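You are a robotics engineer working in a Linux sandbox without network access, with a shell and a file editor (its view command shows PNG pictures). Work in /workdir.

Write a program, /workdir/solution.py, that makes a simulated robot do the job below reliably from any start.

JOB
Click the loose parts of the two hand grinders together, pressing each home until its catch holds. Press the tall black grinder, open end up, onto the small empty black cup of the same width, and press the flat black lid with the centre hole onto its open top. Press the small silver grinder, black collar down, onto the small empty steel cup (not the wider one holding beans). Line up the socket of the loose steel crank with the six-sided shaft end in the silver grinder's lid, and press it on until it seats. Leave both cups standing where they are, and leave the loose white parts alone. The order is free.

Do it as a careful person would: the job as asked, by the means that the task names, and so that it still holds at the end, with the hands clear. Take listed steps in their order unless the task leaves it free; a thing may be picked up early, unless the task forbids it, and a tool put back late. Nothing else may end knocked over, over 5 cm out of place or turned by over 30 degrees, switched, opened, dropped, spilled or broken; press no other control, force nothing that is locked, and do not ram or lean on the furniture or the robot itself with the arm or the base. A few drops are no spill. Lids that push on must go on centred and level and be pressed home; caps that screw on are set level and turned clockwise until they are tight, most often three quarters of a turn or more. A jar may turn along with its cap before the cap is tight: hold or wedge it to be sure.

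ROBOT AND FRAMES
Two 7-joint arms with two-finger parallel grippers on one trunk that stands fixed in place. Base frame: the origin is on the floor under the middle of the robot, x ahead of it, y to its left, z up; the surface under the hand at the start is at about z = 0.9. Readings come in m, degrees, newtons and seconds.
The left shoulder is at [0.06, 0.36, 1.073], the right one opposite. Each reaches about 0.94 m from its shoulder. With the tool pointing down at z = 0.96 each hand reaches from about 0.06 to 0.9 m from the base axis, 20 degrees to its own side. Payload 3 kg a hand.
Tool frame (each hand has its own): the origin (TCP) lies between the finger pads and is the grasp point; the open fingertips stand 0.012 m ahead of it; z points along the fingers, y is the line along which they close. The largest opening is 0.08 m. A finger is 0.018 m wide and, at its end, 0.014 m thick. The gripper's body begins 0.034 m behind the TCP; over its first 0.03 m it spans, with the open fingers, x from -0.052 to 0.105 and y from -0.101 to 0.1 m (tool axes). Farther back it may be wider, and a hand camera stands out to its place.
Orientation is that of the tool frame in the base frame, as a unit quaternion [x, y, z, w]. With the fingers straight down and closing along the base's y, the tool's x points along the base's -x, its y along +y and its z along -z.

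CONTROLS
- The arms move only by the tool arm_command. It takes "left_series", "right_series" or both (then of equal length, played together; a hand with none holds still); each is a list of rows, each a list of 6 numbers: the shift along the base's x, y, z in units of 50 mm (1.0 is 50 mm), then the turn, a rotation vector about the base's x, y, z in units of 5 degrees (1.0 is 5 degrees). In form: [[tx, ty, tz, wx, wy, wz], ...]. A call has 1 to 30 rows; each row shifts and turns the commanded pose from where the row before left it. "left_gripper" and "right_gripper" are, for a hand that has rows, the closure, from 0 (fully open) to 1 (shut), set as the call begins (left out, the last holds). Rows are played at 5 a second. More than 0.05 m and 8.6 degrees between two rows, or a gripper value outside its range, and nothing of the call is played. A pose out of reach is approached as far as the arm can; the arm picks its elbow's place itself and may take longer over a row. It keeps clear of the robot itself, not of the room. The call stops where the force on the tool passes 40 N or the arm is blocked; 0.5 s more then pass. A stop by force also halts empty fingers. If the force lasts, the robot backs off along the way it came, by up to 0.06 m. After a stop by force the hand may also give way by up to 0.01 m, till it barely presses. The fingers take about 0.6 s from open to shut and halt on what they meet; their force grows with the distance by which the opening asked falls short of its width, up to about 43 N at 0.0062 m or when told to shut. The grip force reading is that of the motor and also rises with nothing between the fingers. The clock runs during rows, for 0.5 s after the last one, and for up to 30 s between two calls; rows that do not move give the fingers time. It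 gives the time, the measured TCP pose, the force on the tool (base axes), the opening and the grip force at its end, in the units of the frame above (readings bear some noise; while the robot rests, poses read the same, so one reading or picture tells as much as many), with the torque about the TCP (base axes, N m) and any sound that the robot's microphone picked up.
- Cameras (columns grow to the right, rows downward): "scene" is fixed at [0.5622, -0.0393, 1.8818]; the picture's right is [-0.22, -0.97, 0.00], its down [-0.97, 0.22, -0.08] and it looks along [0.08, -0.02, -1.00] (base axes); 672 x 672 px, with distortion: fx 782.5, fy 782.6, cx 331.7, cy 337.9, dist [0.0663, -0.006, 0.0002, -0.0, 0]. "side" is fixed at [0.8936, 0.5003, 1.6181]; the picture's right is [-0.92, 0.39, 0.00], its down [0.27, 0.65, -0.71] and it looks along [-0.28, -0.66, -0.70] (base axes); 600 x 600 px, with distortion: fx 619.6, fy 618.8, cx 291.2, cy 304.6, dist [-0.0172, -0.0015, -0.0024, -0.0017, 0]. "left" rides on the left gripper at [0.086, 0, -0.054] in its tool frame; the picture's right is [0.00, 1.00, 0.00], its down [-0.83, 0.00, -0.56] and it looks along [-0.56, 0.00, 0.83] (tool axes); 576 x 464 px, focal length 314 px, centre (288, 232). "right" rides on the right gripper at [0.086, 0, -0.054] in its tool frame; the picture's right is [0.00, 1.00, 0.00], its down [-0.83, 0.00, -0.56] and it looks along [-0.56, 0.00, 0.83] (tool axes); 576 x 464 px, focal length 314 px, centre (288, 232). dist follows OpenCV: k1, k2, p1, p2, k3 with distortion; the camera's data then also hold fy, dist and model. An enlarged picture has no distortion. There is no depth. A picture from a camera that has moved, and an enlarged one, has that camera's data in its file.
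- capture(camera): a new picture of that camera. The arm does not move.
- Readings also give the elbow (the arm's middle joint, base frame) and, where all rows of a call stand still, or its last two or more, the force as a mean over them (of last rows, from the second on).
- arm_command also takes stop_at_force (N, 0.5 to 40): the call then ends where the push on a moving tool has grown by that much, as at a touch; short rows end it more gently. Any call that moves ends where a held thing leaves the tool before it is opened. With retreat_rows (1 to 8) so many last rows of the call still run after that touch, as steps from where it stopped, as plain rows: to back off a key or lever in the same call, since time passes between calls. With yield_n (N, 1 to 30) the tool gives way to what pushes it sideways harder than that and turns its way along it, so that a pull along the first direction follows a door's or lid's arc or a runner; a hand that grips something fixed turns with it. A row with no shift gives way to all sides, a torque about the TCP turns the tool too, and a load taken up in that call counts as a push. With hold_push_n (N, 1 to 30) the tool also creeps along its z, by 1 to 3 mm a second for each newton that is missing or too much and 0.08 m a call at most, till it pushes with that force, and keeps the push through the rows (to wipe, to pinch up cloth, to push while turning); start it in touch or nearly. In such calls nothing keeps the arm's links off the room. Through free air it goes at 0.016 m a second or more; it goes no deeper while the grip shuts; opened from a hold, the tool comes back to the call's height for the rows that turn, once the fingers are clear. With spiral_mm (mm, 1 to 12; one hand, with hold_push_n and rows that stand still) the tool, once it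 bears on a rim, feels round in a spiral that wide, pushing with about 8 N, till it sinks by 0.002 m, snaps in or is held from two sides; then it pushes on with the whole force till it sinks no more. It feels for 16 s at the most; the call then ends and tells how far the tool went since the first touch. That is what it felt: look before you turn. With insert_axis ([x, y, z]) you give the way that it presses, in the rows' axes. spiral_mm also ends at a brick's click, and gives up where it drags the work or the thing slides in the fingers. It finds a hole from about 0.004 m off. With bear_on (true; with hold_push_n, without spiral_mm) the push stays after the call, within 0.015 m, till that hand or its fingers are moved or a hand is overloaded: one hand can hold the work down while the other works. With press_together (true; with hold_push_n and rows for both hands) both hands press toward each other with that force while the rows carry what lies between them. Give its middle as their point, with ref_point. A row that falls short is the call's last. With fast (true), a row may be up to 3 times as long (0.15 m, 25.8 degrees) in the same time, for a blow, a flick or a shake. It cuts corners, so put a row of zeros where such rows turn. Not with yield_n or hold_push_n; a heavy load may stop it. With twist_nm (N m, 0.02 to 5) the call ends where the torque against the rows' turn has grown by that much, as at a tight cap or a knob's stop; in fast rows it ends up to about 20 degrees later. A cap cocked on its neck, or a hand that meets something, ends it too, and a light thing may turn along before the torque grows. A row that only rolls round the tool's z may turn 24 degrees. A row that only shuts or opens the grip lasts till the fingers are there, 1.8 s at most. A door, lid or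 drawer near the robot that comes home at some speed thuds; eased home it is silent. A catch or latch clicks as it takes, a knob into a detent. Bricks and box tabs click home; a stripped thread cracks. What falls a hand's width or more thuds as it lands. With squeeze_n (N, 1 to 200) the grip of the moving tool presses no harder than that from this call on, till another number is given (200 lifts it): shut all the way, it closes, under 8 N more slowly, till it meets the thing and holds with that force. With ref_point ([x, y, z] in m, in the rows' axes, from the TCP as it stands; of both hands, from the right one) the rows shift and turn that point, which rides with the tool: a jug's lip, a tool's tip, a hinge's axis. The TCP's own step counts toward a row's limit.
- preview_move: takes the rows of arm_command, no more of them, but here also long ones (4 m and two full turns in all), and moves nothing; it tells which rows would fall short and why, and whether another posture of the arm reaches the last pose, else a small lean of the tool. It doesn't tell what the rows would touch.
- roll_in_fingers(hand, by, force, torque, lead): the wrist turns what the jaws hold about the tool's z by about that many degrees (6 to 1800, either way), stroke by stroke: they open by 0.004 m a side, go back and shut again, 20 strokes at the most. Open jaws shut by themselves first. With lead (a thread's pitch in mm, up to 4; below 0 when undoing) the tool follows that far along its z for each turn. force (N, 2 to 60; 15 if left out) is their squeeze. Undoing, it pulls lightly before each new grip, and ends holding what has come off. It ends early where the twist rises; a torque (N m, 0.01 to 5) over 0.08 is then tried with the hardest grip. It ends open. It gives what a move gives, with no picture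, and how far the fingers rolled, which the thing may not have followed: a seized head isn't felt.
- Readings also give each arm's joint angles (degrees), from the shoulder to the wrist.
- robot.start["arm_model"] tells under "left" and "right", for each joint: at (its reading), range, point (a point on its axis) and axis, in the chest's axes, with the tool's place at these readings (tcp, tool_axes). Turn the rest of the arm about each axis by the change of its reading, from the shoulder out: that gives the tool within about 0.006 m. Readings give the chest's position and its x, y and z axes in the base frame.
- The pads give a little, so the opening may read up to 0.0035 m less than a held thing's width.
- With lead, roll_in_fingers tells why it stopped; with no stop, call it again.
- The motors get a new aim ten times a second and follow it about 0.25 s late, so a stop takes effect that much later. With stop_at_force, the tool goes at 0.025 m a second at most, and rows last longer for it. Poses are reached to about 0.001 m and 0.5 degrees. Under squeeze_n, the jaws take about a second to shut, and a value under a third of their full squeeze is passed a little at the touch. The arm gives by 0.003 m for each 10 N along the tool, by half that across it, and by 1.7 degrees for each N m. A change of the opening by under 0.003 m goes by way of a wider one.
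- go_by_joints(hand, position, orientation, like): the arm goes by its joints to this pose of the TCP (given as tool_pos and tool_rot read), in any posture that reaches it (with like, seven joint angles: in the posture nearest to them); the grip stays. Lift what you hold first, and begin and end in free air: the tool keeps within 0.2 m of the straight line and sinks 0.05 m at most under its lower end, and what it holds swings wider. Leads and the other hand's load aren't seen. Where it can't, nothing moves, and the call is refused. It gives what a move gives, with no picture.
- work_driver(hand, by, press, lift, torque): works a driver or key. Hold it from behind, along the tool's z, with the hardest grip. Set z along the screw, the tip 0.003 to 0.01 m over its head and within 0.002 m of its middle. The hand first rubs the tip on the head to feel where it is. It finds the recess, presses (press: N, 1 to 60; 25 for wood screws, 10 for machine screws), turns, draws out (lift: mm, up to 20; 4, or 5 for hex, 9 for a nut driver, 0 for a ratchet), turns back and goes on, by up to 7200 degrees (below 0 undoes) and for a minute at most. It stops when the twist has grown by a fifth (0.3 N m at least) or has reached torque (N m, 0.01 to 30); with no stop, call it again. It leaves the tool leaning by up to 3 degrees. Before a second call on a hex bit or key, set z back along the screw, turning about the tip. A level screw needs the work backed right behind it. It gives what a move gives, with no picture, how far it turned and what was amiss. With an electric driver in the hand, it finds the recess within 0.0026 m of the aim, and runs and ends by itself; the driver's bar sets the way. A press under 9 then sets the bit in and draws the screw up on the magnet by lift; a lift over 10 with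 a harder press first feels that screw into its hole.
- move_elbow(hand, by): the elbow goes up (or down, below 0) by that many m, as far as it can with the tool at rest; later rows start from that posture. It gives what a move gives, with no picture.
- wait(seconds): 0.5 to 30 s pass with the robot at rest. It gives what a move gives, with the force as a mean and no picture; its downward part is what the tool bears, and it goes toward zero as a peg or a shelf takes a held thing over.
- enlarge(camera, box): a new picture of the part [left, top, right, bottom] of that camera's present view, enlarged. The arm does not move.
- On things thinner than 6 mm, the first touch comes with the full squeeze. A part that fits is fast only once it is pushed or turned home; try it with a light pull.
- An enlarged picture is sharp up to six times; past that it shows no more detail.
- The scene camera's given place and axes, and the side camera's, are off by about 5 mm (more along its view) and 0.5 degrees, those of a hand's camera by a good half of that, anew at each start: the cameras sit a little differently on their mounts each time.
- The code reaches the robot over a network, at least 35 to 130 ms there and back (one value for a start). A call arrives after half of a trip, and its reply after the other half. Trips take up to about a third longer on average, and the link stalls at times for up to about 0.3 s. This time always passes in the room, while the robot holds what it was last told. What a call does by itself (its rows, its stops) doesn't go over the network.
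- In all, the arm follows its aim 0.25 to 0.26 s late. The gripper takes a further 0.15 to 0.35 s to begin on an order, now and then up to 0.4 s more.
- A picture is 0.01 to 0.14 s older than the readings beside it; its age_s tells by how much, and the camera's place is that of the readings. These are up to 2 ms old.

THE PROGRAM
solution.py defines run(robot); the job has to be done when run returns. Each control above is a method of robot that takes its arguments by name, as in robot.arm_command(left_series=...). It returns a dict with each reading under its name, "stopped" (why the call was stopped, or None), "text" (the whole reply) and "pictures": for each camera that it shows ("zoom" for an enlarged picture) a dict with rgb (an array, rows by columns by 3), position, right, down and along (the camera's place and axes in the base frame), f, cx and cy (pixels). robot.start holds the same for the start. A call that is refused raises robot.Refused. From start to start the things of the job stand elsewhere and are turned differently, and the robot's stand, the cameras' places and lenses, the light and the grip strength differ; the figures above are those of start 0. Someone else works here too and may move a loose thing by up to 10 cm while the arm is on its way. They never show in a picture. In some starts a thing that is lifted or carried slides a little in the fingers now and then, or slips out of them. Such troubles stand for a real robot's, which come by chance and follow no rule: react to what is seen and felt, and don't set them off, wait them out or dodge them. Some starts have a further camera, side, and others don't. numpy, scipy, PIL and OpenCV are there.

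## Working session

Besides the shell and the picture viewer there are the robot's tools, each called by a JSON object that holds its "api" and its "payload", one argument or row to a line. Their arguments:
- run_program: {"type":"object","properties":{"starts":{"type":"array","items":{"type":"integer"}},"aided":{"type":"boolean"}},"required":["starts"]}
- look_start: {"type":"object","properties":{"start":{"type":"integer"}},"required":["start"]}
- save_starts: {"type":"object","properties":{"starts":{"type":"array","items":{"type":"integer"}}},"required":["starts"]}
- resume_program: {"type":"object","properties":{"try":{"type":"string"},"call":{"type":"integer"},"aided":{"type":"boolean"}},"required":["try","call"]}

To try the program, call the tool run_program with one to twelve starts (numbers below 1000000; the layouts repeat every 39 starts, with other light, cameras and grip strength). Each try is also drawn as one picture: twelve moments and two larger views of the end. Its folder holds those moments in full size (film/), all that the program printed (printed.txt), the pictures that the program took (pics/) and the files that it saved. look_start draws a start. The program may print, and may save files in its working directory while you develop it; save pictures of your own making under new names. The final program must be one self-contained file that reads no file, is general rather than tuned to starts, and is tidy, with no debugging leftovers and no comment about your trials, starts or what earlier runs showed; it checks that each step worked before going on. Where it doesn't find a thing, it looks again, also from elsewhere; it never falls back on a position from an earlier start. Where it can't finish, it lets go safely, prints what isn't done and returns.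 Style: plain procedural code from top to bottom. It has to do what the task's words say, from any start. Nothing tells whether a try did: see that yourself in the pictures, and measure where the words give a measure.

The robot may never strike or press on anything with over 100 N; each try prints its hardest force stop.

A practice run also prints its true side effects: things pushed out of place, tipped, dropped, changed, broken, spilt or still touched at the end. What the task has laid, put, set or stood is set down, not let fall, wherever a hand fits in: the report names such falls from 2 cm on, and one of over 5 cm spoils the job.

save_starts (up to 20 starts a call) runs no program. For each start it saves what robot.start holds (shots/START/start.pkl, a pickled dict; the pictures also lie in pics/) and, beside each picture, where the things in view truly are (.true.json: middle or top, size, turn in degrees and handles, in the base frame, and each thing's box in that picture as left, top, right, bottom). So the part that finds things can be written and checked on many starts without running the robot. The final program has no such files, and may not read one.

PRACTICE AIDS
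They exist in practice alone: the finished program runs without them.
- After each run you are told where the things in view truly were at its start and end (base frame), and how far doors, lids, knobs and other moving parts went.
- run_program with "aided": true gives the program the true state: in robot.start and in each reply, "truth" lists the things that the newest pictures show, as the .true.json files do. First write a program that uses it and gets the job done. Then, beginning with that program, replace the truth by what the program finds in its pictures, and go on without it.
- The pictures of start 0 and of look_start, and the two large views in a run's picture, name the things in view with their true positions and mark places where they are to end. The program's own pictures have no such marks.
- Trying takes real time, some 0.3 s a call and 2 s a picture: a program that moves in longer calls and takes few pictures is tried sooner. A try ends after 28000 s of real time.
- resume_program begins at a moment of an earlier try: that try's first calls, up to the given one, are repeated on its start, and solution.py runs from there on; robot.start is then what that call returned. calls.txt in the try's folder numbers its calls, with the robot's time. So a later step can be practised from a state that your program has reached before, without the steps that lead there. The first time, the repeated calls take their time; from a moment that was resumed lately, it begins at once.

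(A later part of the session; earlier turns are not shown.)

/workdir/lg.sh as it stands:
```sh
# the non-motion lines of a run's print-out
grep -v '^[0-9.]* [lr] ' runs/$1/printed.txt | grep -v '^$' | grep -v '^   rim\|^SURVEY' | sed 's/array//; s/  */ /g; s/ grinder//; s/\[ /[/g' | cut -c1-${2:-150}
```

```bash
cd /workdir && sh lg.sh 023_start0 170 | head -150; wc -l src/*.py
```

```text
 found black cup [0.686 0.136 0.952] 0.44 0.13
 found steel cup [0.726 -0.034 0.952] 0.41 0.54
 found lid [0.772 0.23 0.913] 0.48 0.68
 found silver [0.794 -0.302 1.006] 0.47 1.49
 found black [0.814 -0.042 1.022] 0.43 0.17
 cal right silver [790.07 -300.03 1005.46 23.27 -1.69 -0.09 2.49 3.86 0.59 -2.02] 0.322
 lying crank 18 [659.91 -228.15 915.45] [90. 11.4 0. ] 0.72 [0.7 0.72 0.71 0.19 0.22 0.29 0.36 0.37 0.36 0.24 0.26 0.21 0.25 0.25 0.26 0.28 0.32 0.33 0.07 0.09 0.12]
PLAN lid left -25 75 175 [0.76 0.54]
 cal left black cup [683.98 136.04 951.7 23.68 -1.7 1.14 3.61 1.75 0.06 -5.62] 0.365
 top lid [769.95 229.96 912.72 23.24] 0.227
 again lid 29 [-0.04 -0.08 0. ] 0.0 0.66 0.64
 grip lid 30 tip [-0.28 0.07 0.48] turn [0. 0.3 0.1] 0.63 0.53 []
 grip lid 31 tip [1.06 0.01 -0.97] turn [-0.1 -1.8 -0. ] 0.65 0.57 []
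PLAN black right 25 11 49 None
 top black cup [684.04 136.14 951.38 23.65] 0.125
 top black [810.22 -40.02 1021.96 23.65] 0.081
 again black 36 [0.37 0.4 0. ] 0.0 0.69 0.43
 grip black 37 tip [0.26 -0.02 -0.21] turn [-0. 0.6 -0.1] 0.7 0.52 []
 grip black 38 tip [-0.25 -0.01 -0.14] turn [-0. 0.4 0. ] 0.75 0.72 []
 again black cup 39 [0.08 -0.11 0. ] 0.0 0.42 0.38
FEEL black [-0. -0. 0.] [0.2 -0.2 1.7]
PRESS 12 [684.4 135.9 1033.9] 1
LEFT black [0.1 -0.4 0.7]
DONE black
PLAN lid left -20 28 38 None
 top black [684.25 136.11 1051.62 23.73] 0.068
 top lid [760.56 539.63 912.35 23.23] 0.146
 again lid 44 [-0.03 0.22 0. ] 0.0 0.67 0.59
 grip lid 45 tip [0.03 0.11 0.8 ] turn [-0. -0.4 -0. ] 0.63 0.18 []
 grip lid 46 tip [-0.08 -0.04 0.14] turn [0. 0.1 -0.1] 0.61 0.59 []
 again black 47 [-0.1 -0.18 0. ] 0.0 0.39 0.3
FEEL lid [-0. -0. 0.] [0.2 -0.9 5.9]
FEEL lid [-0. 0.1 0. ] [-0.2 -0.1 2. ]
PRESS 8 [684. 138.1 1067.3] 0
LEFT lid [0. -0.2 2.1]
PRESS 12 [684.3 138.5 1074.8] 1
HOME lid [0.4 -1. 2.2] True
DONE lid
PLAN silver right 5 3 10 None
 top steel cup [723.04 -32.89 951.61 23.38] 0.16
 top silver [789.93 -300.02 1005.87 23.24] 0.118
 again silver 52 [0.72 0.04 0. ] 0.0 0.58 0.4
 grip silver 53 tip [0.29 -0.03 0.69] turn [-0. 0.1 0. ] 0.65 0.24 []
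 grip silver 54 tip [0.02 -0.02 -0.03] turn [-0.1 0.1 -0. ] 0.63 0.61 []
 again steel cup 55 [0.05 -0.06 0. ] 0.0 0.42 0.4
FEEL silver [-0. -0. 0.] [0.2 0.1 -0.3]
PRESS 12 [723.5 -32.7 1017.7] 1
LEFT silver [0.1 0.2 -0.3]
DONE silver
PLAN crank right 10 7 7 None
 top silver [723.17 -32.87 1035.84 23.17] 0.072
 shaft -5.1 0.63 []
 lying crank 58 [660.09 -228.31 914.76] [90.1 11.4 0. ] 0.69 [0.65 0.66 0.65]
 again crank 60 [-0.34 0.66 0. ] 0.1 0.6 0.42
 grip crank 61 tip [-0.18 0.11 0.05] turn [0. -0. -0.1] 0.46 0.43 []
 grip crank 62 tip [2.13 -0.06 -0.87] turn [-0. -0.1 0. ] 0.46 0.41 []
 again silver 63 [0.08 0.23 0. ] 0.0 0.71 0.59
FEEL crank [-0. -0. 0.] [-0.1 0.1 3.4]
PRESS 8 [725.7 -29.2 1049.9] 0
LEFT crank [0.1 0.3 3.4]
PRESS 12 [723.7 -30.7 1053.9] 1
HOME crank [-0.5 0.6 2. ] True
DONE crank
END set() 0 4 
  375 src/a_base.py
  414 src/b_see.py
  259 src/c_find.py
  450 src/d_work.py
   20 src/dbg.py
   68 src/e_run.py
   46 src/x_aid.py
  104 src/x_run1.py
   30 src/x_t1.py
   19 src/x_t2.py
   13 src/x_t3.py
   45 src/x_t4.py
   46 src/x_t5.py
   11 src/x_t6.py
 1900 total
```

```bash
cd /workdir && cat src/a_base.py
```

```text
"""Click the loose parts of two hand grinders together.

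Each joint is made the same way: find the things, measure the seat and the part
with a hand camera, choose a grip that is in reach and clear of the neighbours,
carry the part over, check how it sits in the fingers, feel it in, press it home.
Lengths are in metres and angles in degrees, in the base frame unless noted.
"""
import cv2
import numpy as np
from scipy import ndimage
from scipy.optimize import least_squares
from scipy.spatial import ConvexHull
from scipy.spatial.transform import Rotation

# ---------------------------------------------------------------- the robot

HANDS = ("left", "right")
SHOULDER = {"left": np.array([0.06, 0.36, 1.073]), "right": np.array([0.06, -0.36, 1.073])}
WRIST_SIGN = {"left": -1, "right": 1}   # the two wrists turn farthest in opposite senses
WRIST_RANGE = (-100, 195)               # usable heading of the tool against the arm's own
ARM_LENGTH = 0.708                      # shoulder to wrist, a little short of stretched
UP = np.array([0.0, 0.0, 1.0])
POINT_DOWN = np.diag([-1.0, 1.0, -1.0])
CAMERA_PLACE = np.array([0.0861, 0.0, -0.0545])
CAMERA_AXES = np.array([[0, -0.828, -0.5607], [1, 0, 0], [0, -0.5607, 0.828]])
FINGERTIP = 0.012                       # how far the fingertips stand ahead of the TCP
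FINGER_WIDTH = 0.018

# Balls (x, y, z, radius) in the tool frame that cover the hand, its camera and the wrist.
HAND_BALLS = np.array(
    [[0, y, z, 0.022] for y in np.linspace(-0.084, 0.084, 9) for z in (-0.052, -0.075, -0.095)]
    + [[-0.038, 0, z, 0.022] for z in (-0.055, -0.072)]
    + [[0.094, 0, -0.066, 0.021], [0.07, 0, -0.078, 0.01], [0.05, 0, -0.086, 0.01]]
    + [[0, y, -0.13, 0.03] for y in (-0.07, 0.07)]
    + [[0, 0, z, 0.05] for z in (-0.135, -0.17, -0.21)])

# ---------------------------------------------------------------- the things

RADIUS = 0.0235                         # of both grinders, their cups and the lid
SHAFT_CORNER = 0.003                    # from the middle of the six-sided shaft end to a corner
SHAFT_DEPTH = 0.002                     # of the shaft end under the silver grinder's top

# A round thing's origin is the middle of its top, the crank's the top of its socket.
HEIGHT = {"black cup": 0.052, "steel cup": 0.052, "black grinder": 0.1225, "silver grinder": 0.1058,
          "lid": 0.013, "crank": 0.0152}
SEAT = {"black grinder": "black cup", "silver grinder": "steel cup", "lid": "black grinder", "crank": "silver grinder"}
RISE = {"black grinder": 0.0996, "silver grinder": 0.0837, "lid": 0.0075, "crank": 0.004}   # over the seat, when home
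TIP = {"black grinder": 0.115, "silver grinder": 0.0985, "lid": 0.013, "crank": 0.0145}      # the edge that goes in first
WIDTH = {"black grinder": 0.0467, "silver grinder": 0.0467, "lid": 0.0457, "crank": 0.0126}  # as the shut jaws read it

# How bright each top is against the wood.
SHADE = {"black cup": (0, 0.3), "steel cup": (0.3, 1), "lid": (0.3, 1), "silver grinder": (0.75, 9),
         "black grinder": (0, 0.75)}

# The circles that show on each thing's top (radii) and round each part's wall (radius, depth).
TOP_RINGS = {"black cup": (0.0235, 0.0224), "steel cup": (0.0235, 0.0224), "black grinder": (0.0235, 0.0209),
             "silver grinder": (0.0233, 0.0082, 0.0058), "lid": (0.023, 0.0082, 0.0057)}
SIDE_RINGS = {"black grinder": ((RADIUS, 0.0107), (RADIUS, 0.0131), (RADIUS, 0.0992), (0.0218, 0.1148)),
              "silver grinder": ((RADIUS, 0.0073), (RADIUS, 0.0179), (RADIUS, 0.0203), (RADIUS, 0.0832),
                                 (0.0218, 0.0974)),
              "lid": ((RADIUS, 0.0066),)}

# The crank's x points to the knob and its z along the socket.
CRANK_PITCH = 11.4                      # it lies with its knob end down by so much
CAP_RADIUS = 0.0045
SOCKET_RADIUS = 0.005
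CRANK_SIDE = np.array([[-6.9, 3.5, -0.4], [-5.5, 5.6, -0.4], [0, 6.7, -0.4], [27, 5.8, -0.4],
                       [33, 5.75, 0.8], [52, 5.9, 7.3], [76, 7.1, 7.3]]) / 1000
CRANK_RIDGES = np.array([[-6.9, 3.5, -2.8], [83, 5, 10.5], [83, 5, 43.5]]) / 1000   # ends of edges across it
KNOB = np.array([0.095, 0, 0.027])      # the middle of the knob, which spins
KNOB_SIZE = np.array([0.028, 0.019, 0.035])
CRANK_BALLS = np.array([[0, 0, -0.007, 0.008], [0.015, 0, -0.001, 0.007], [0.03, 0, -0.001, 0.007],
                        [0.045, 0, 0.005, 0.007], [0.06, 0, 0.006, 0.007], [0.075, 0, 0.006, 0.008],
                        [0.095, 0, 0.018, 0.017], [0.095, 0, 0.031, 0.017]])

AREA = ([0.4, -0.72], [1.1, 0.72])      # the part of the table that is searched and mapped
# Where the left hand looks at the table from: x, y, heading and lean. The right one mirrors it.
LOOKOUTS = ((0.5, 0.36, -10, -10), (0.56, 0.1, 0, -10), (0.76, 0.1, 180, -22), (0.76, 0.36, -170, -22))
TALLEST = 0.26                          # the hands start higher over the table than this
FINE = 0.002                            # cell of the maps in which things are sought
COARSE = 0.006                          # cell of the map of everything else on the table

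# What the program has learned so far: the last reply, the cameras' true mounts, the
# table's height, where things stand and what each hand carries.
state = {}


# ---------------------------------------------------------------- geometry

def turn(axes, angles):
    return Rotation.from_euler(axes, angles, degrees=True).as_matrix()


def angle_between(axes, other):
    return np.degrees(Rotation.from_matrix(axes @ other.T).magnitude())


def whim():
    """A small random cost that grows with the setbacks, so that what has failed is not just done again."""
    return min(state["setbacks"], 4) * state["random"].uniform()


def attitude(heading, lean):
    """Tool axes with level jaws; a positive lean points the fingers away from the camera."""
    return turn("ZY", [heading, -lean]) @ POINT_DOWN


def bearing(hand, place):
    return np.degrees(np.arctan2(place[1] - SHOULDER[hand][1], place[0] - SHOULDER[hand][0]))


def tool_angles(hand, place, axes):
    """Heading, roll and pitch of the tool, the heading unwrapped the way the wrist can turn."""
    angles = Rotation.from_matrix(axes @ POINT_DOWN).as_euler("ZXY", degrees=True)
    ahead, sign = bearing(hand, place), WRIST_SIGN[hand]
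    angles[0] = ahead + sign * ((sign * (angles[0] - ahead) + 135) % 360 - 135)
    return angles


def wrist_place(hand, place, axes):
    flange = place - 0.207 * axes[:, 2]
    out = flange - SHOULDER[hand]
    out = out - (out @ axes[:, 2]) * axes[:, 2]
    return flange - 0.088 * out / np.linalg.norm(out)


def stretch(hand, place, axes):
    return np.linalg.norm(wrist_place(hand, place, axes) - SHOULDER[hand])


def in_reach(hand, place, axes):
    twist = WRIST_SIGN[hand] * (tool_angles(hand, place, axes)[0] - bearing(hand, place))
    return WRIST_RANGE[0] <= twist <= WRIST_RANGE[1] and 0.25 < stretch(hand, place, axes) < ARM_LENGTH


def circle(centre, radius, count=120):
    angle = np.arange(count) * 2 * np.pi / count
    return np.asarray(centre) + radius * np.stack([np.cos(angle), np.sin(angle), 0 * angle], -1)


def placed(balls, place, axes):
    return np.c_[place + balls[:, :3] @ axes.T, balls[:, 3]]


# ---------------------------------------------------------------- keeping clear

def balls_of(name):
    """Balls (x, y, z, radius) in a thing's own frame that cover it."""
    if name == "crank":
        return CRANK_BALLS
    if name == "lid":
        return np.c_[circle(-0.006 * UP, 0.015, 8), np.full(8, 0.009)]
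    return np.array([[0, 0, -depth, 0.025] for depth in np.linspace(0.015, HEIGHT[name] - 0.02, 6)])


def is_fallen(name):
    return state["things"][name]["axes"][2, 2] < 0.5


def middle_of(name):
    return (balls_of(name)[:, :3].min(0) + balls_of(name)[:, :3].max(0)) / 2


def from_edge(places):
    """How far inside the table's outline the places are."""
    return -(places[..., :2] @ state["outline"][:, :2].T + state["outline"][:, 2]).max(-1)


def obstacles(without=()):
    """The things of the job as upright columns (x, y, radius, top)."""
    columns = [np.zeros((0, 4))]
    for name, thing in state["things"].items():
        if name in without:
            continue
        if name == "crank" or is_fallen(name):
            balls = placed(balls_of(name), thing["place"], thing["axes"])
            columns.append(np.c_[balls[:, :2], balls[:, 3], balls[:, 2] + balls[:, 3]])
        else:
            columns.append([[*thing["place"][:2], RADIUS, thing["place"][2] + 0.007]])
    return np.vstack(columns)


def gaps_to(columns, balls):
    """Each ball's distance from the columns and from everything else that stands on the table."""
    cells = ((balls[:, :3] - [*AREA[0], state["table"]]) / COARSE).T[::-1]
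    others = ndimage.map_coordinates(state["room"], cells, order=1, mode="nearest")
    aside = np.linalg.norm(balls[:, None, :2] - columns[:, :2], axis=2) - columns[:, 2]
    above = balls[:, None, 2] - columns[:, 3]
    things = np.hypot(np.maximum(aside, 0), np.maximum(above, 0)).min(1, initial=1)
    return np.minimum(things, others) - balls[:, 3]


def clearance(hand, place, axes, columns, opening=0.08, load=None):
    """Least distance of the hand, the forearm and the load (balls, tool frame) from the things."""
    fingers = np.array([[0, side * (opening / 2 + out), z, 0.011]
                        for side in (-1, 1) for out, z in ((0.006, 0.004), (0.012, -0.01), (0.019, -0.025))])
    wrist = wrist_place(hand, place, axes)
    back = SHOULDER[hand] + 0.25 * UP - wrist
    bulge = 0.075 * np.cross(place - 0.207 * axes[:, 2] - wrist, axes[:, 2]) / 0.088
    forearm = [[*(wrist + aside + back * along / np.linalg.norm(back)), 0.07]
               for along in (0, 0.07, 0.14, 0.21) for aside in (0, bulge)]
    body = np.vstack([placed(HAND_BALLS, place, axes), forearm])
    loose = placed(fingers if load is None else np.vstack([fingers, load]), place, axes)
    over_table = (body[:, 2] - body[:, 3]).min() - state["table"]
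    return min(over_table, gaps_to(columns, np.vstack([body, loose])).min())


# ---------------------------------------------------------------- moving

def tool_pose(hand):
    reply = state["reply"]
    return np.array(reply[hand + "_tool_pos"]), Rotation.from_quat(reply[hand + "_tool_rot"]).as_matrix()


def opening_of(hand):
    return state["reply"][hand + "_finger_gap"]


def listen(reply):
    state["clicks"] += "snap" in reply["text"] or "click" in reply["text"]


def play(robot, hand, rows, **options):
    """Play rows of [shift, turn] and keep track of the pose commanded; return why they were stopped, if so."""
    rows = np.array(rows, float)
    for part in np.split(rows, range(30, len(rows), 30)):
        reply = robot.arm_command(**{hand + "_series": (part / [0.05, 0.05, 0.05, 5, 5, 5]).tolist()}, **options)
        state["reply"], stopped = reply, reply["stopped"]
        listen(reply)
        place, axes = state["aim"][hand]
        for row in part:
            place, axes = place + row[:3], Rotation.from_rotvec(row[3:], degrees=True).as_matrix() @ axes
        state["aim"][hand] = place, axes
        trace(hand, reply, options)  #DBG
        if stopped or "hold_push_n" in options:
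            touched = not stopped or "changed by" in stopped
            state["aim"][hand] = tool_pose(hand)[0], axes if touched else tool_pose(hand)[1]
        if stopped:
            return stopped
    return None


def poses_along(hand, corners, step, twist):
    """Poses along straight lines through the corner poses, the first corner left out."""
    poses = []
    for (place, axes), (next_place, next_axes) in zip(corners, corners[1:]):
        angles, next_angles = tool_angles(hand, place, axes), tool_angles(hand, next_place, next_axes)
        count = int(max(np.linalg.norm(next_place - place) / step, np.linalg.norm(next_angles - angles) / twist)) + 1
        for share in np.arange(1, count + 1) / count:
            poses.append((place + share * (next_place - place),
                          turn("ZXY", angles + share * (next_angles - angles)) @ POINT_DOWN))
    return poses


def move(robot, hand, corners, step=0.035):
    """Move along straight lines through the corner poses; the last row is short, so that it ends true."""
    last, rows = state["aim"][hand], []
    for pose in poses_along(hand, [last] + corners, step, 7.5):
        rows.append(np.r_[pose[0] - last[0], Rotation.from_matrix(pose[1] @ last[1].T).as_rotvec(degrees=True)])
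        last = pose
    stopped = play(robot, hand, rows[:-1] + [0.85 * rows[-1], 0.15 * rows[-1], np.zeros(6)])
    place, axes = state["aim"][hand]
    state["aim"][hand] = place + 0.4 * (tool_pose(hand)[0] - place), axes
    return stopped


def lift(robot, hand, height):
    place, axes = state["aim"][hand]
    move(robot, hand, [(place + height * UP, axes)], step=0.01)


def lower(robot, hand, way, force, step=0.002):
    """Go straight down till the push has grown by the force; say whether it has."""
    count = int(way / step) + 1
    return bool(play(robot, hand, [[0, 0, -way / count, 0, 0, 0]] * count, stop_at_force=force))


def creep(robot, hand, way):
    """Sink with a light push till the tool bears on something; say whether it does within the way."""
    top = tool_pose(hand)[0][2]
    while tool_pose(hand)[0][2] > top - way:
        height = tool_pose(hand)[0][2]
        play(robot, hand, [np.zeros(6)] * 6, hold_push_n=3, insert_axis=[0, 0, -1])
        check_load(hand)
        if height - tool_pose(hand)[0][2] < 0.004:
            return True
    return False


def settle(robot, hand, place, axes, point=np.zeros(3)):
    """Go to the pose, again and again, till a point of the tool truly stands over its place."""
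    move(robot, hand, [(place, axes)], step=0.01)
    for _ in range(7):
        now, now_axes = tool_pose(hand)
        aim = place + (axes - now_axes) @ point
        if np.linalg.norm((now - aim)[:2]) < 0.0004:
            return
        move(robot, hand, [(aim + 0.003 * UP, axes), (aim, axes)], step=0.01)


def set_jaws(robot, hand, opening, squeeze=200):
    closure = float(np.clip(1 - opening / 0.08, 0, 1))
    play(robot, hand, [np.zeros(6)] * 4, squeeze_n=squeeze, **{hand + "_gripper": closure})


def within_reach(hand, place, axes):
    """The place, drawn towards the shoulder as far as the arm's length asks."""
    inward = (SHOULDER[hand] - place) * [1, 1, 0]
    for _ in range(40):
        if stretch(hand, place, axes) < ARM_LENGTH:
            break
        place = place + 0.005 * inward / np.linalg.norm(inward)
    return place


def route(hand, place, axes):
    """Corner poses of the lowest way to the pose: straight up, across in free air and straight down."""
    held = state["held"][hand]
    columns, load = obstacles(), held["balls"] if held else None
    start, goal, ways = state["aim"][hand], (place, axes), []
    for height in [0, *(state["table"] + np.arange(0.1, 0.41, 0.03))]:
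        up, down = ((np.r_[end[0][:2], max(end[0][2], height)], end[1]) for end in (start, goal))
        legs = [[(within_reach(hand, *pose), pose[1]) for pose in poses_along(hand, leg, 0.02, 7)]
                for leg in ([start, up], [up, down], [down, goal])]
        across = legs[0][-1:] + legs[1]
        room = min(clearance(hand, *pose, columns, opening_of(hand), load) for pose in across)
        if held:
            room = min(room, *((placed(load, *pose) @ [0, 0, 1, -1]).min() - state["table"] for pose in across))
        ways.append((room, sum(legs, [])))
        if room > 0.025:
            break
    return thinned(hand, start, max(ways, key=lambda way: way[0])[1])


def thinned(hand, start, poses):
    """Drop the poses that lie on the straight line between their neighbours."""
    points = np.array([np.r_[place, tool_angles(hand, place, axes) * 0.003] for place, axes in [start] + poses])
    bends = np.linalg.norm(np.diff(points, 2, axis=0), axis=1) > 0.0005
    return [pose for pose, bend in zip(poses, bends) if bend] + poses[-1:]


def travel(robot, hand, place, axes):
    """Go to a pose over the things on the table; raises if the hand does not get there."""
    for _ in range(2):
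        stopped = move(robot, hand, route(hand, place, axes))
        check_load(hand)
        if stopped:
            raise RuntimeError(f"the {hand} hand was stopped on its way: {stopped}")
        now, now_axes = tool_pose(hand)
        if np.linalg.norm(now - place) < 0.005 and angle_between(now_axes, axes) < 2:
            return
        state["aim"][hand] = now, now_axes
    raise RuntimeError(f"the {hand} hand did not reach its place")


def check_load(hand):
    held = state["held"][hand]
    if held and opening_of(hand) < held["width"] - 0.006:
        state["held"][hand] = None
        raise RuntimeError(f"the {held['name']} slipped out of the fingers")


def rise(robot, hand):
    """Go straight up over everything that may stand on the table."""
    place, axes = state["aim"][hand] = tool_pose(hand)
    if place[2] < state["table"] + TALLEST:
        line = poses_along(hand, [(place, axes), (np.r_[place[:2], state["table"] + TALLEST + 0.03], axes)], 0.02, 7)
        move(robot, hand, [(within_reach(hand, *pose), axes) for pose in line])


def park(robot, hand):
    """Bring the empty hand back to where it hides nothing and is out of the other one's way."""
    place = np.array([0.38, SHOULDER[hand][1], state["table"] + 0.35])
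    if np.linalg.norm(tool_pose(hand)[0] - place) > 0.01:
        travel(robot, hand, place, attitude(0, 0))
```

```bash
cd /workdir && cat src/b_see.py
```

```text
# ---------------------------------------------------------------- pictures

def mounted(view, mount):
    """Place and axes of the camera of a view; a hand camera's follow from the tool and its mount."""
    if view["hand"] is None:
        return view["position"], np.array([view["right"], view["down"], view["along"]]).T
    place, axes = view["tool"]
    tilt = Rotation.from_rotvec(mount[3:]).as_matrix()
    return place + axes @ (CAMERA_PLACE + mount[:3]), axes @ tilt @ CAMERA_AXES


def camera_of(view):
    return mounted(view, state["mount"].get(view["hand"]))


def project(view, points):
    """Pixels (column, row) at which the points show; those behind the camera land far outside."""
    place, axes = camera_of(view)
    local = (np.asarray(points) - place) @ axes
    flat = local[..., :2] / np.maximum(local[..., 2:], 1e-4)
    if view.get("dist") is not None:
        square = np.minimum((flat ** 2).sum(-1, keepdims=True), 1)
        flat = flat * (1 + view["dist"][0] * square + view["dist"][1] * square ** 2)
    return flat * [view["f"], view.get("fy", view["f"])] + [view["cx"] - 0.5, view["cy"] - 0.5]


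def onto_plane(view, pixels, height, camera=None):
    """Where the sight lines through the pixels of a hand camera meet a level plane."""
    place, axes = camera or camera_of(view)
    flat = (pixels - [view["cx"] - 0.5, view["cy"] - 0.5]) / view["f"]
    rays = np.c_[flat, np.ones(len(flat))] @ axes.T
    return place + rays * (height - place[2]) / rays[:, 2:]


def as_view(reply, picture, hand):
    state["truth"] = reply.get("truth")  #DBG
    listen(reply)
    view = dict(picture, hand=hand, tool=tool_pose(hand) if hand else None)
    keep(view)  #DBG
    return with_maps(view)


def with_maps(view):
    """Add brightness, greyness (high on steel, below zero on wood) and woodiness to a view."""
    red, green, blue = cv2.split(cv2.GaussianBlur(view["rgb"].astype(np.float32), (0, 0), 0.8))
    view["light"] = (red + green + blue) / 3
    view["grey"] = blue - 0.55 * red
    view["wood"] = (red - blue) / (red + 25)
    view["edges"] = edge_field(view["rgb"])
    return view


def capture(robot, camera):
    reply = robot.capture(camera=camera)
    return as_view(reply, reply["pictures"][camera], camera if camera in HANDS else None)


def close_up(robot, hand, points, margin):
    """An enlarged picture from the hand's camera that takes in the points and a margin round them."""
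    points = (np.reshape(points, (-1, 1, 3)) + margin * np.vstack([np.eye(3), -np.eye(3)])).reshape(-1, 3)
    plain = dict(state["lens"][hand], hand=hand, tool=tool_pose(hand))
    size = np.array(plain["rgb"].shape[1::-1], float)
    pixels = np.clip(project(plain, points), 0, size)
    half = size / 2 * np.clip((np.ptp(pixels, axis=0) / size).max(), 1 / 6, 0.95)
    middle = np.clip((pixels.min(0) + pixels.max(0)) / 2, half, size - half)
    reply = robot.enlarge(camera=hand, box=[float(edge) for edge in np.r_[middle - half, middle + half]])
    return as_view(reply, reply["pictures"]["zoom"], hand)


def close_up_of(robot, hand, outline, place, axes, margin):
    """An enlarged picture of a thing that is thought to have that pose."""
    eye = (camera_of({"hand": hand, "tool": tool_pose(hand)})[0] - place) @ axes
    return close_up(robot, hand, place + outline(eye)[:, 0] @ axes.T, margin)


def sample(image, pixels):
    """The image's values at the pixels, NaN outside of it."""
    return ndimage.map_coordinates(image, [pixels[..., 1], pixels[..., 0]], order=1, cval=np.nan)


def edges_across(view, image, points, outward, span):
    """Per point, the pixel within span along outward where the image falls most, and that fall."""
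    start = project(view, points)
    way = project(view, points + 0.0005 * outward) - start
    scale = np.linalg.norm(way, axis=1, keepdims=True) / 0.0005
    reach = np.maximum(span * scale, 2.5)
    steps = np.arange(-reach.max() - 3, reach.max() + 3, 0.25)
    lines = start[:, None] + steps[:, None] * (way / scale / 0.0005)[:, None]
    fall = -4 * np.nan_to_num(ndimage.gaussian_filter1d(sample(image, lines), 3, axis=1, order=1))
    fall[np.abs(steps) > reach] = 0
    best = fall.argmax(1)
    return lines[np.arange(len(best)), best], fall.max(1)


# ---------------------------------------------------------------- fitting outlines

def edge_field(rgb):
    """Per pixel, twice the angle of the edge there as a vector, of length near 1 on any clear edge."""
    image = cv2.GaussianBlur(np.sqrt(rgb.astype(np.float32) + 10), (0, 0), 0.9)
    field = -((cv2.Sobel(image, cv2.CV_32F, 1, 0) + 1j * cv2.Sobel(image, cv2.CV_32F, 0, 1)) ** 2).sum(2)
    strength = np.abs(field)
    floor = 8 * np.median(strength) + 0.5
    field = field / np.sqrt((strength + floor) * (cv2.dilate(strength, np.ones((5, 5))) + floor))
    return np.dstack([field.real, field.imag]).astype(np.float32)


def ring_edges(radius, height, count=48, eye=None):
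    """Edges (point, direction) round the z axis; with an eye, those on the wall that it faces."""
    outward = circle([0, 0, 0], 1, count)
    edges = np.stack([radius * outward + height * UP, np.cross(UP, outward)], 1)
    return edges if eye is None else edges[outward @ eye > radius + 0.15 * np.linalg.norm(eye[:2])]


def line_edges(corners, step):
    """Edges (point, direction) along straight lines through the corners."""
    edges = []
    for start, end in zip(np.array(corners), np.array(corners[1:])):
        length = np.linalg.norm(end - start)
        count = max(1, round(length / step))
        edges += [[start + (end - start) * (index + 0.5) / count, (end - start) / length] for index in range(count)]
    return np.array(edges)


def wall_edges(radius, low, high, eye, step=0.004):
    """The two straight outlines of a round wall, as the eye sees them."""
    ahead, aside = np.arctan2(eye[1], eye[0]), np.arccos(radius / max(np.linalg.norm(eye[:2]), radius))
    feet = [radius * np.array([np.cos(angle), np.sin(angle), 0]) for angle in (ahead - aside, ahead + aside)]
    return np.vstack([line_edges([foot + low * UP, foot + high * UP], step) for foot in feet])


def top_edges(name):
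    return np.vstack([ring_edges(radius, 0, 40) for radius in TOP_RINGS[name]])


def hexagon_edges(eye):
    """The shaft's end, with a corner on the x axis."""
    return line_edges(circle([0, 0, 0], SHAFT_CORNER, 6)[[0, 1, 2, 3, 4, 5, 0]], 0.0007)


def crank_profile(eye):
    """The crank's edges for an eye beside it."""
    near = np.vstack([CRANK_SIDE[2:], [0.1, 0.0071, 0.0073]]) * [1, np.sign(eye[1]), 1]
    edges = [line_edges(near, 0.004), line_edges(near - 0.0022 * UP, 0.004),
             wall_edges(SOCKET_RADIUS, -TIP["crank"], -0.004, eye, 0.002),
             ring_edges(SOCKET_RADIUS, -TIP["crank"], 18, eye)]
    length, _, height = KNOB_SIZE / 2
    knob = [wall_edges(length, 0.002 - height, height - 0.002, eye - KNOB, 0.003)]
    knob += [line_edges([[x, near[0, 1], end] for x in (0.004 - length, length - 0.004)], 0.003) for end in (-height, height)]
    return np.vstack(edges + [np.vstack(knob) + [KNOB, np.zeros(3)]])


def crank_edges(eye):
    if eye[2] < 0.65 * abs(eye[1]) and abs(eye[1]) > 0.5 * abs(eye[0] - 0.05):
        return crank_profile(eye)
    sides = np.vstack([(CRANK_SIDE * [1, -1, 1])[::-1], CRANK_SIDE])
    edges = [ring_edges(CAP_RADIUS, 0, 30), line_edges(sides[3:-3], 0.0015),
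             line_edges(sides[:4], 0.004), line_edges(sides[-4:], 0.004)]
    if eye[2] < -eye[0]:   # from low behind, the socket's wall and the knob's ends show
        edges += [wall_edges(SOCKET_RADIUS, -TIP["crank"], -0.005, eye, 0.0015),
                  ring_edges(SOCKET_RADIUS, -TIP["crank"], 36, eye)]
        edges += [line_edges([end * [1, -1, 1], end], 0.001) for end in CRANK_RIDGES]
    edges = np.vstack(edges)
    sight = (edges[:, 0] - eye) / np.linalg.norm(edges[:, 0] - eye, axis=1, keepdims=True)
    return edges[np.abs((sight * edges[:, 1]).sum(1)) < 0.98]


def edges_of(name, eye):
    """The edges that the eye sees of a thing, in the thing's frame."""
    if name == "crank":
        return crank_edges(eye)
    edges = [ring_edges(radius, -depth, 64, eye) for radius, depth in SIDE_RINGS.get(name, ())]
    if "grinder" in name:
        return np.vstack(edges + [wall_edges(RADIUS, -RISE[name], -0.03, eye), ring_edges(RADIUS, 0, 64, eye)])
    return np.vstack(edges + [top_edges(name)])


def edge_scores(view, field, edges, places, axes):
    """For each pose, how well the edges lie on edges of the picture, from -1 to 1."""
    points, ways = (edges[:, part] @ axes.transpose(0, 2, 1) for part in (0, 1))
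    pixels = project(view, places[:, None] + points)
    way = (project(view, places[:, None] + points + 0.0005 * ways) - pixels) @ [1, 1j]
    way = (way / (np.abs(way) + 1e-9)) ** 2
    seen = cv2.remap(field, np.clip(pixels, -9, 9999).astype(np.float32), None, cv2.INTER_LINEAR)
    return (seen[..., 0] * way.real + seen[..., 1] * way.imag).mean(1)


def fit_outline(views, outline, place, axes, spread, frame=np.eye(3)):
    """The pose at which the outline fits the views best, its score, and the score of the pose given.

    outline(eye) gives a thing's edges in its own frame. The search covers spread: three
    shifts and three turns about the thing's origin, both in the axes of the frame.
    """
    random, spread = np.random.default_rng(0), np.array(spread, float)
    eyes = [(camera_of(view)[0] - place) @ axes for view in views]
    outlines = [outline(eye) for eye in eyes]
    fields = {blur: [cv2.GaussianBlur(view["edges"], (0, 0), 0.3 + blur * view["f"] / np.linalg.norm(eye))
                     for view, eye in zip(views, eyes)] for blur in (0.0008, 0.0004, 0.0002, 0.0)}

    def poses(trials):
        change = trials * spread
        turns = Rotation.from_rotvec(change[:, 3:] @ frame.T, degrees=True).as_matrix()
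        return place + change[:, :3] @ frame.T, turns @ axes

    def worth(trials, blur):
        scores = np.mean([edge_scores(*one, *poses(trials)) for one in zip(views, fields[blur], outlines)], 0)
        return scores * (1 - 0.01 * (trials ** 2).sum(1))

    def refined(trials):
        for blur in np.repeat(list(fields), 5):
            best = trials[np.argsort(-worth(trials, blur))[:20]]
            first, second, third = best[random.integers(0, len(best), (3, 150))]
            noise = random.normal(0, 1, (150, 6)) * (0.002 + 20 * blur) * random.uniform(0, 2, (150, 1))
            trials = np.vstack([best, first + 0.7 * (second - third) + noise * (spread > 0)])
        return best[0]

    found = [np.zeros(6), refined(random.normal(0, 0.05, (200, 6)) * (spread > 0))]
    trials = random.uniform(-1, 1, (3000, 6)) * (spread > 0)
    trials = trials[np.argsort(-worth(trials, max(fields)))]
    while len(found) < 5 and len(trials):
        near = np.linalg.norm((trials - trials[0]) * spread / np.repeat([0.004, 8], 3), axis=1) < 1
        found.append(refined(trials[near]))
        trials = trials[~near]
    scores = worth(np.array(found), 0.0)
    places, turns = poses(np.array(found))
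    return places[scores.argmax()], turns[scores.argmax()], scores.max(), scores[0]


# ---------------------------------------------------------------- measuring round tops

def trace_rim(view, name, guess, search):
    """Pixels on the outline of the round top that is within search of the guess, or None."""
    place = fit_outline([view], lambda eye: top_edges(name), guess, np.eye(3), [search, search, 0, 0, 0, 0])[0]
    fit = np.r_[place[:2], RADIUS]
    outward = circle([0, 0, 0], 1)
    for span in (0.0018, 0.001, 0.0006):
        pixels, fall = edges_across(view, view["grey"], np.r_[fit[:2], guess[2]] + fit[2] * outward, outward, span)
        flat = onto_plane(view, pixels, guess[2])[:, :2]

        def misses(fit):
            return (np.linalg.norm(flat - fit[:2], axis=1) - fit[2]) * (fall > 1.5)

        fit = least_squares(misses, fit, loss="cauchy", f_scale=0.0001, x_scale=0.001).x
    good = (fall > 1.5) & (np.abs(misses(fit)) < 0.0002)
    print("   rim", view.get("id"), (fit * 1000).round(2), good.mean().round(2))  #DBG
    return pixels[good] if good.mean() > 0.55 and abs(fit[2] - RADIUS) < 0.0018 else None


def rim_misses(traces, rim, mount=None):
    """How far the traced pixels lie off a level circle (x, y, z, radius), as the cameras see it."""
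    misses = []
    for view, pixels in traces:
        camera = camera_of(view) if mount is None else mounted(view, mount)
        out = onto_plane(view, pixels, rim[2], camera) - rim[:3]
        sight = (rim[:3] - camera[0]) / np.linalg.norm(rim[:3] - camera[0])
        away = np.linalg.norm(out, axis=1)
        misses.append((away - rim[3]) * np.sqrt(1 - (out @ sight / away) ** 2) / np.sqrt(len(pixels)))
    return np.concatenate(misses)


def viewpoints(hand, spot, headings=range(-180, 180, 20), leans=range(-45, 31, 15)):
    """Tool poses, in reach and in free air, from which the camera sees the spot past the fingers."""
    columns, found = obstacles(), []
    for heading in headings:
        for lean in leans:
            axes = attitude(bearing(hand, spot) + heading, lean)
            for distance, angle in ((0.15, 44), (0.17, 34), (0.2, 20), (0.24, 36)):
                sight = axes @ [-np.sin(np.radians(angle)), 0, np.cos(np.radians(angle))]
                place = spot - distance * sight - axes @ CAMERA_PLACE
                if -sight[2] < 0.6 or not in_reach(hand, place, axes):
                    continue
                line = np.c_[spot + 0.01 * UP - np.linspace(0.05, distance, 8)[:, None] * sight, np.full(8, 0.024)]
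                if clearance(hand, place, axes, columns) > 0.02 and gaps_to(columns, line).min() > 0:
                    found.append({"pose": (place, axes), "sight": sight, "distance": distance,
                                  "slant": np.degrees(np.arccos(min(1, -sight[2]))),
                                  "angles": tool_angles(hand, place, axes), "angle": angle})
    return found


def best_viewpoints(hand, spot, heading, size=0):
    """A steep viewpoint, and a second one from another side near the heading the hand will need."""
    found = [one for one in viewpoints(hand, spot) if one["distance"] * np.radians(56 - one["angle"]) > size]
    if not found:
        raise RuntimeError("no viewpoint is in reach")
    first = min(found, key=lambda one: (one["slant"] + 200 * one["distance"] + 0.05 * abs(one["angles"][0] - heading)
                                        + 5 * whim()))

    def cost(one):
        apart = np.degrees(np.arccos(np.clip(one["sight"] @ first["sight"], -1, 1)))
        return (3 * max(0, 28 - apart) + 0.5 * one["slant"] + 200 * one["distance"]
                + 0.3 * abs(one["angles"][0] - heading) + 5 * whim())

    return [first, min(found, key=cost)]


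def look_at_rim(robot, hand, name, viewpoint, guess, search):
    travel(robot, hand, *viewpoint["pose"])
    view = close_up(robot, hand, circle(guess, RADIUS, 12), search + 0.004)
    pixels = trace_rim(view, name, guess, search)
    if pixels is None:
        return None
    flat = onto_plane(view, pixels, guess[2])
    fit = least_squares(lambda fit: np.linalg.norm(flat[:, :2] - fit[:2], axis=1) - fit[2],
                        np.r_[guess[:2], RADIUS], x_scale=0.001).x
    guess[:2] = fit[:2]
    return view, pixels


def doubt(name, complaint):
    """Forget a thing's place, so that the next search prefers another; return the error to raise."""
    state["doubts"].append((name, state["things"].pop(name)["place"]))
    return RuntimeError(f"the {name} {complaint}")


def bare_tops():
    """The round things whose tops show."""
    hidden = [SEAT[part] for part in SEAT.keys() - state["loose"] - {"crank"}]
    return [name for name in SHADE if name not in hidden]


def standing_height(name):
    """How high over the table a thing's origin is, be it loose or home on its seat."""
    return standing_height(SEAT[name]) + RISE[name] if name in SEAT.keys() - state["loose"] else HEIGHT[name]


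def measure_top(robot, hand, name, heading):
    """Measure the middle of a thing's round top from two sides; raises if it is not there."""
    thing = state["things"][name]
    guess, traces = thing["place"].copy(), []
    for viewpoint in best_viewpoints(hand, guess, heading):
        traces.append(look_at_rim(robot, hand, name, viewpoint, guess, 0.004 if traces else 0.015))
        if traces[-1] is None:
            raise doubt(name, "is not where it was seen")
    fit = least_squares(lambda rim: rim_misses(traces, rim), np.r_[guess, RADIUS], x_scale=0.001)
    print("   top", name, (fit.x * 1000).round(2), (np.linalg.norm(fit.fun) * 1000).round(3))  #DBG
    if np.linalg.norm(fit.fun) > 0.0006 or abs(fit.x[3] - RADIUS) > 0.0008 or abs(fit.x[2] - guess[2]) > 0.003:
        raise doubt(name, "does not look as it should")
    state["tables"].append(fit.x[2] - standing_height(name))
    state["table"] = np.median(state["tables"])
    thing["place"] = np.r_[fit.x[:2], state["table"] + standing_height(name)]
    return [view for view, _ in traces]


def measure_shaft(views):
    """Find how the six-sided shaft end in the silver grinder's lid is turned."""
    thing = state["things"]["silver grinder"]
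    _, thing["axes"], score, _ = fit_outline(views, hexagon_edges, thing["place"] - SHAFT_DEPTH * UP, np.eye(3),
                                             [0.0005, 0.0005, 0, 0, 0, 31])
    print("   shaft", Rotation.from_matrix(thing["axes"]).as_rotvec(degrees=True)[2].round(1), round(score, 2), [t["yaw"] for t in state["truth"] or [] if t["name"] == "small coffee grinder"])  #DBG
    if score < 0.3:
        raise RuntimeError("the shaft end does not show clearly")
    thing["shaft known"] = True


def measure_lying(robot, hand, name, guesses, heading):
    """Look from two sides at a part that lies in about one of these poses; say whether it does, and note which."""
    def outline(eye):
        return edges_of(name, eye)

    points = np.vstack([placed(balls_of(name), *guess)[:, :3] for guess in guesses])
    views = []
    for viewpoint in best_viewpoints(hand, points.mean(0), heading, 0.05):
        travel(robot, hand, *viewpoint["pose"])
        views.append(close_up(robot, hand, points, 0.035))
    fits = []
    for place, axes in guesses:
        for shift in (-0.015, 0, 0.015):
            ahead = shift * axes[:, 0 if name == "crank" else 2] * [1, 1, 0]
            fits.append(fit_outline(views, outline, place + ahead, axes, [0.012, 0.012, 0, 0, 0, 12]))
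    place, axes, _, _ = max(fits, key=lambda fit: fit[2])
    place, axes, score, _ = fit_outline(views, outline, place, axes, [0.002, 0.002, 0.002, 0, 0, 1])
    print("   lying", name, views[0]["id"], (place * 1000).round(2), Rotation.from_matrix(axes).as_euler("ZYX", degrees=True).round(1), round(score, 2), np.round([fit[2] for fit in fits], 2))  #DBG
    if score > 0.45:
        state["things"][name] = {"place": place, "axes": axes}
    return score > 0.45


def calibrate(robot, hand):
    """Find how the camera truly sits on the hand, from views all round a thing's round top."""
    if hand in state["calibrated"]:
        return
    options = {name: [one for one in viewpoints(hand, state["things"][name]["place"]) if one["slant"] < 46]
               for name in bare_tops() if name in state["things"] and not is_fallen(name)
               and (name != SEAT["crank"] or "crank" in state["loose"])}
    name = max(options, key=lambda name: len(options[name]) * (1 + 0.3 * whim()), default=None)
    if name is None or len(options[name]) < 7:
        raise RuntimeError("no round top can be seen from all sides")
    guess, found = state["things"][name]["place"].copy(), options[name]
    traits = np.array([np.r_[one["pose"][1].ravel(), one["angle"] / 30, one["distance"] / 0.1] for one in found])
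    chosen = [0]
    while len(chosen) < 7:
        chosen.append(np.linalg.norm(traits[:, None] - traits[chosen], axis=2).min(1).argmax())
    traces = []
    for viewpoint in sorted((found[index] for index in chosen), key=lambda one: WRIST_SIGN[hand] * one["angles"][0]):
        traces.append(look_at_rim(robot, hand, name, viewpoint, guess, 0.012 if any(traces) else 0.02))
    traces = [one for one in traces if one]
    if len(traces) < 6:
        raise doubt(name, "is not where it was seen")
    weights = np.repeat([0.0001 / 0.003, 0.0001 / 0.005], 3)
    fit = least_squares(lambda x: np.r_[rim_misses(traces, x[:4], x[4:]), x[4:] * weights],
                        np.r_[guess, RADIUS, np.zeros(6)], x_scale=0.001)
    print("   cal", hand, name, (fit.x * 1000).round(2), (np.linalg.norm(fit.fun) * 1000).round(3))  #DBG
    if np.linalg.norm(fit.fun) > 0.0007 or abs(fit.x[3] - RADIUS) > 0.0008:
        raise RuntimeError(f"the views of the {name} do not agree")
    state["mount"][hand] = fit.x[4:]
    state["calibrated"].add(hand)
    state["things"][name]["place"] = fit.x[:3]


def level_grid(low, high, height, cell):
    """Points on a level plane; x grows along the columns and y down the rows."""
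    x, y = np.meshgrid(np.arange(low[0], high[0], cell), np.arange(low[1], high[1], cell))
    return np.stack([x, y, np.full_like(x, height)], -1)
```

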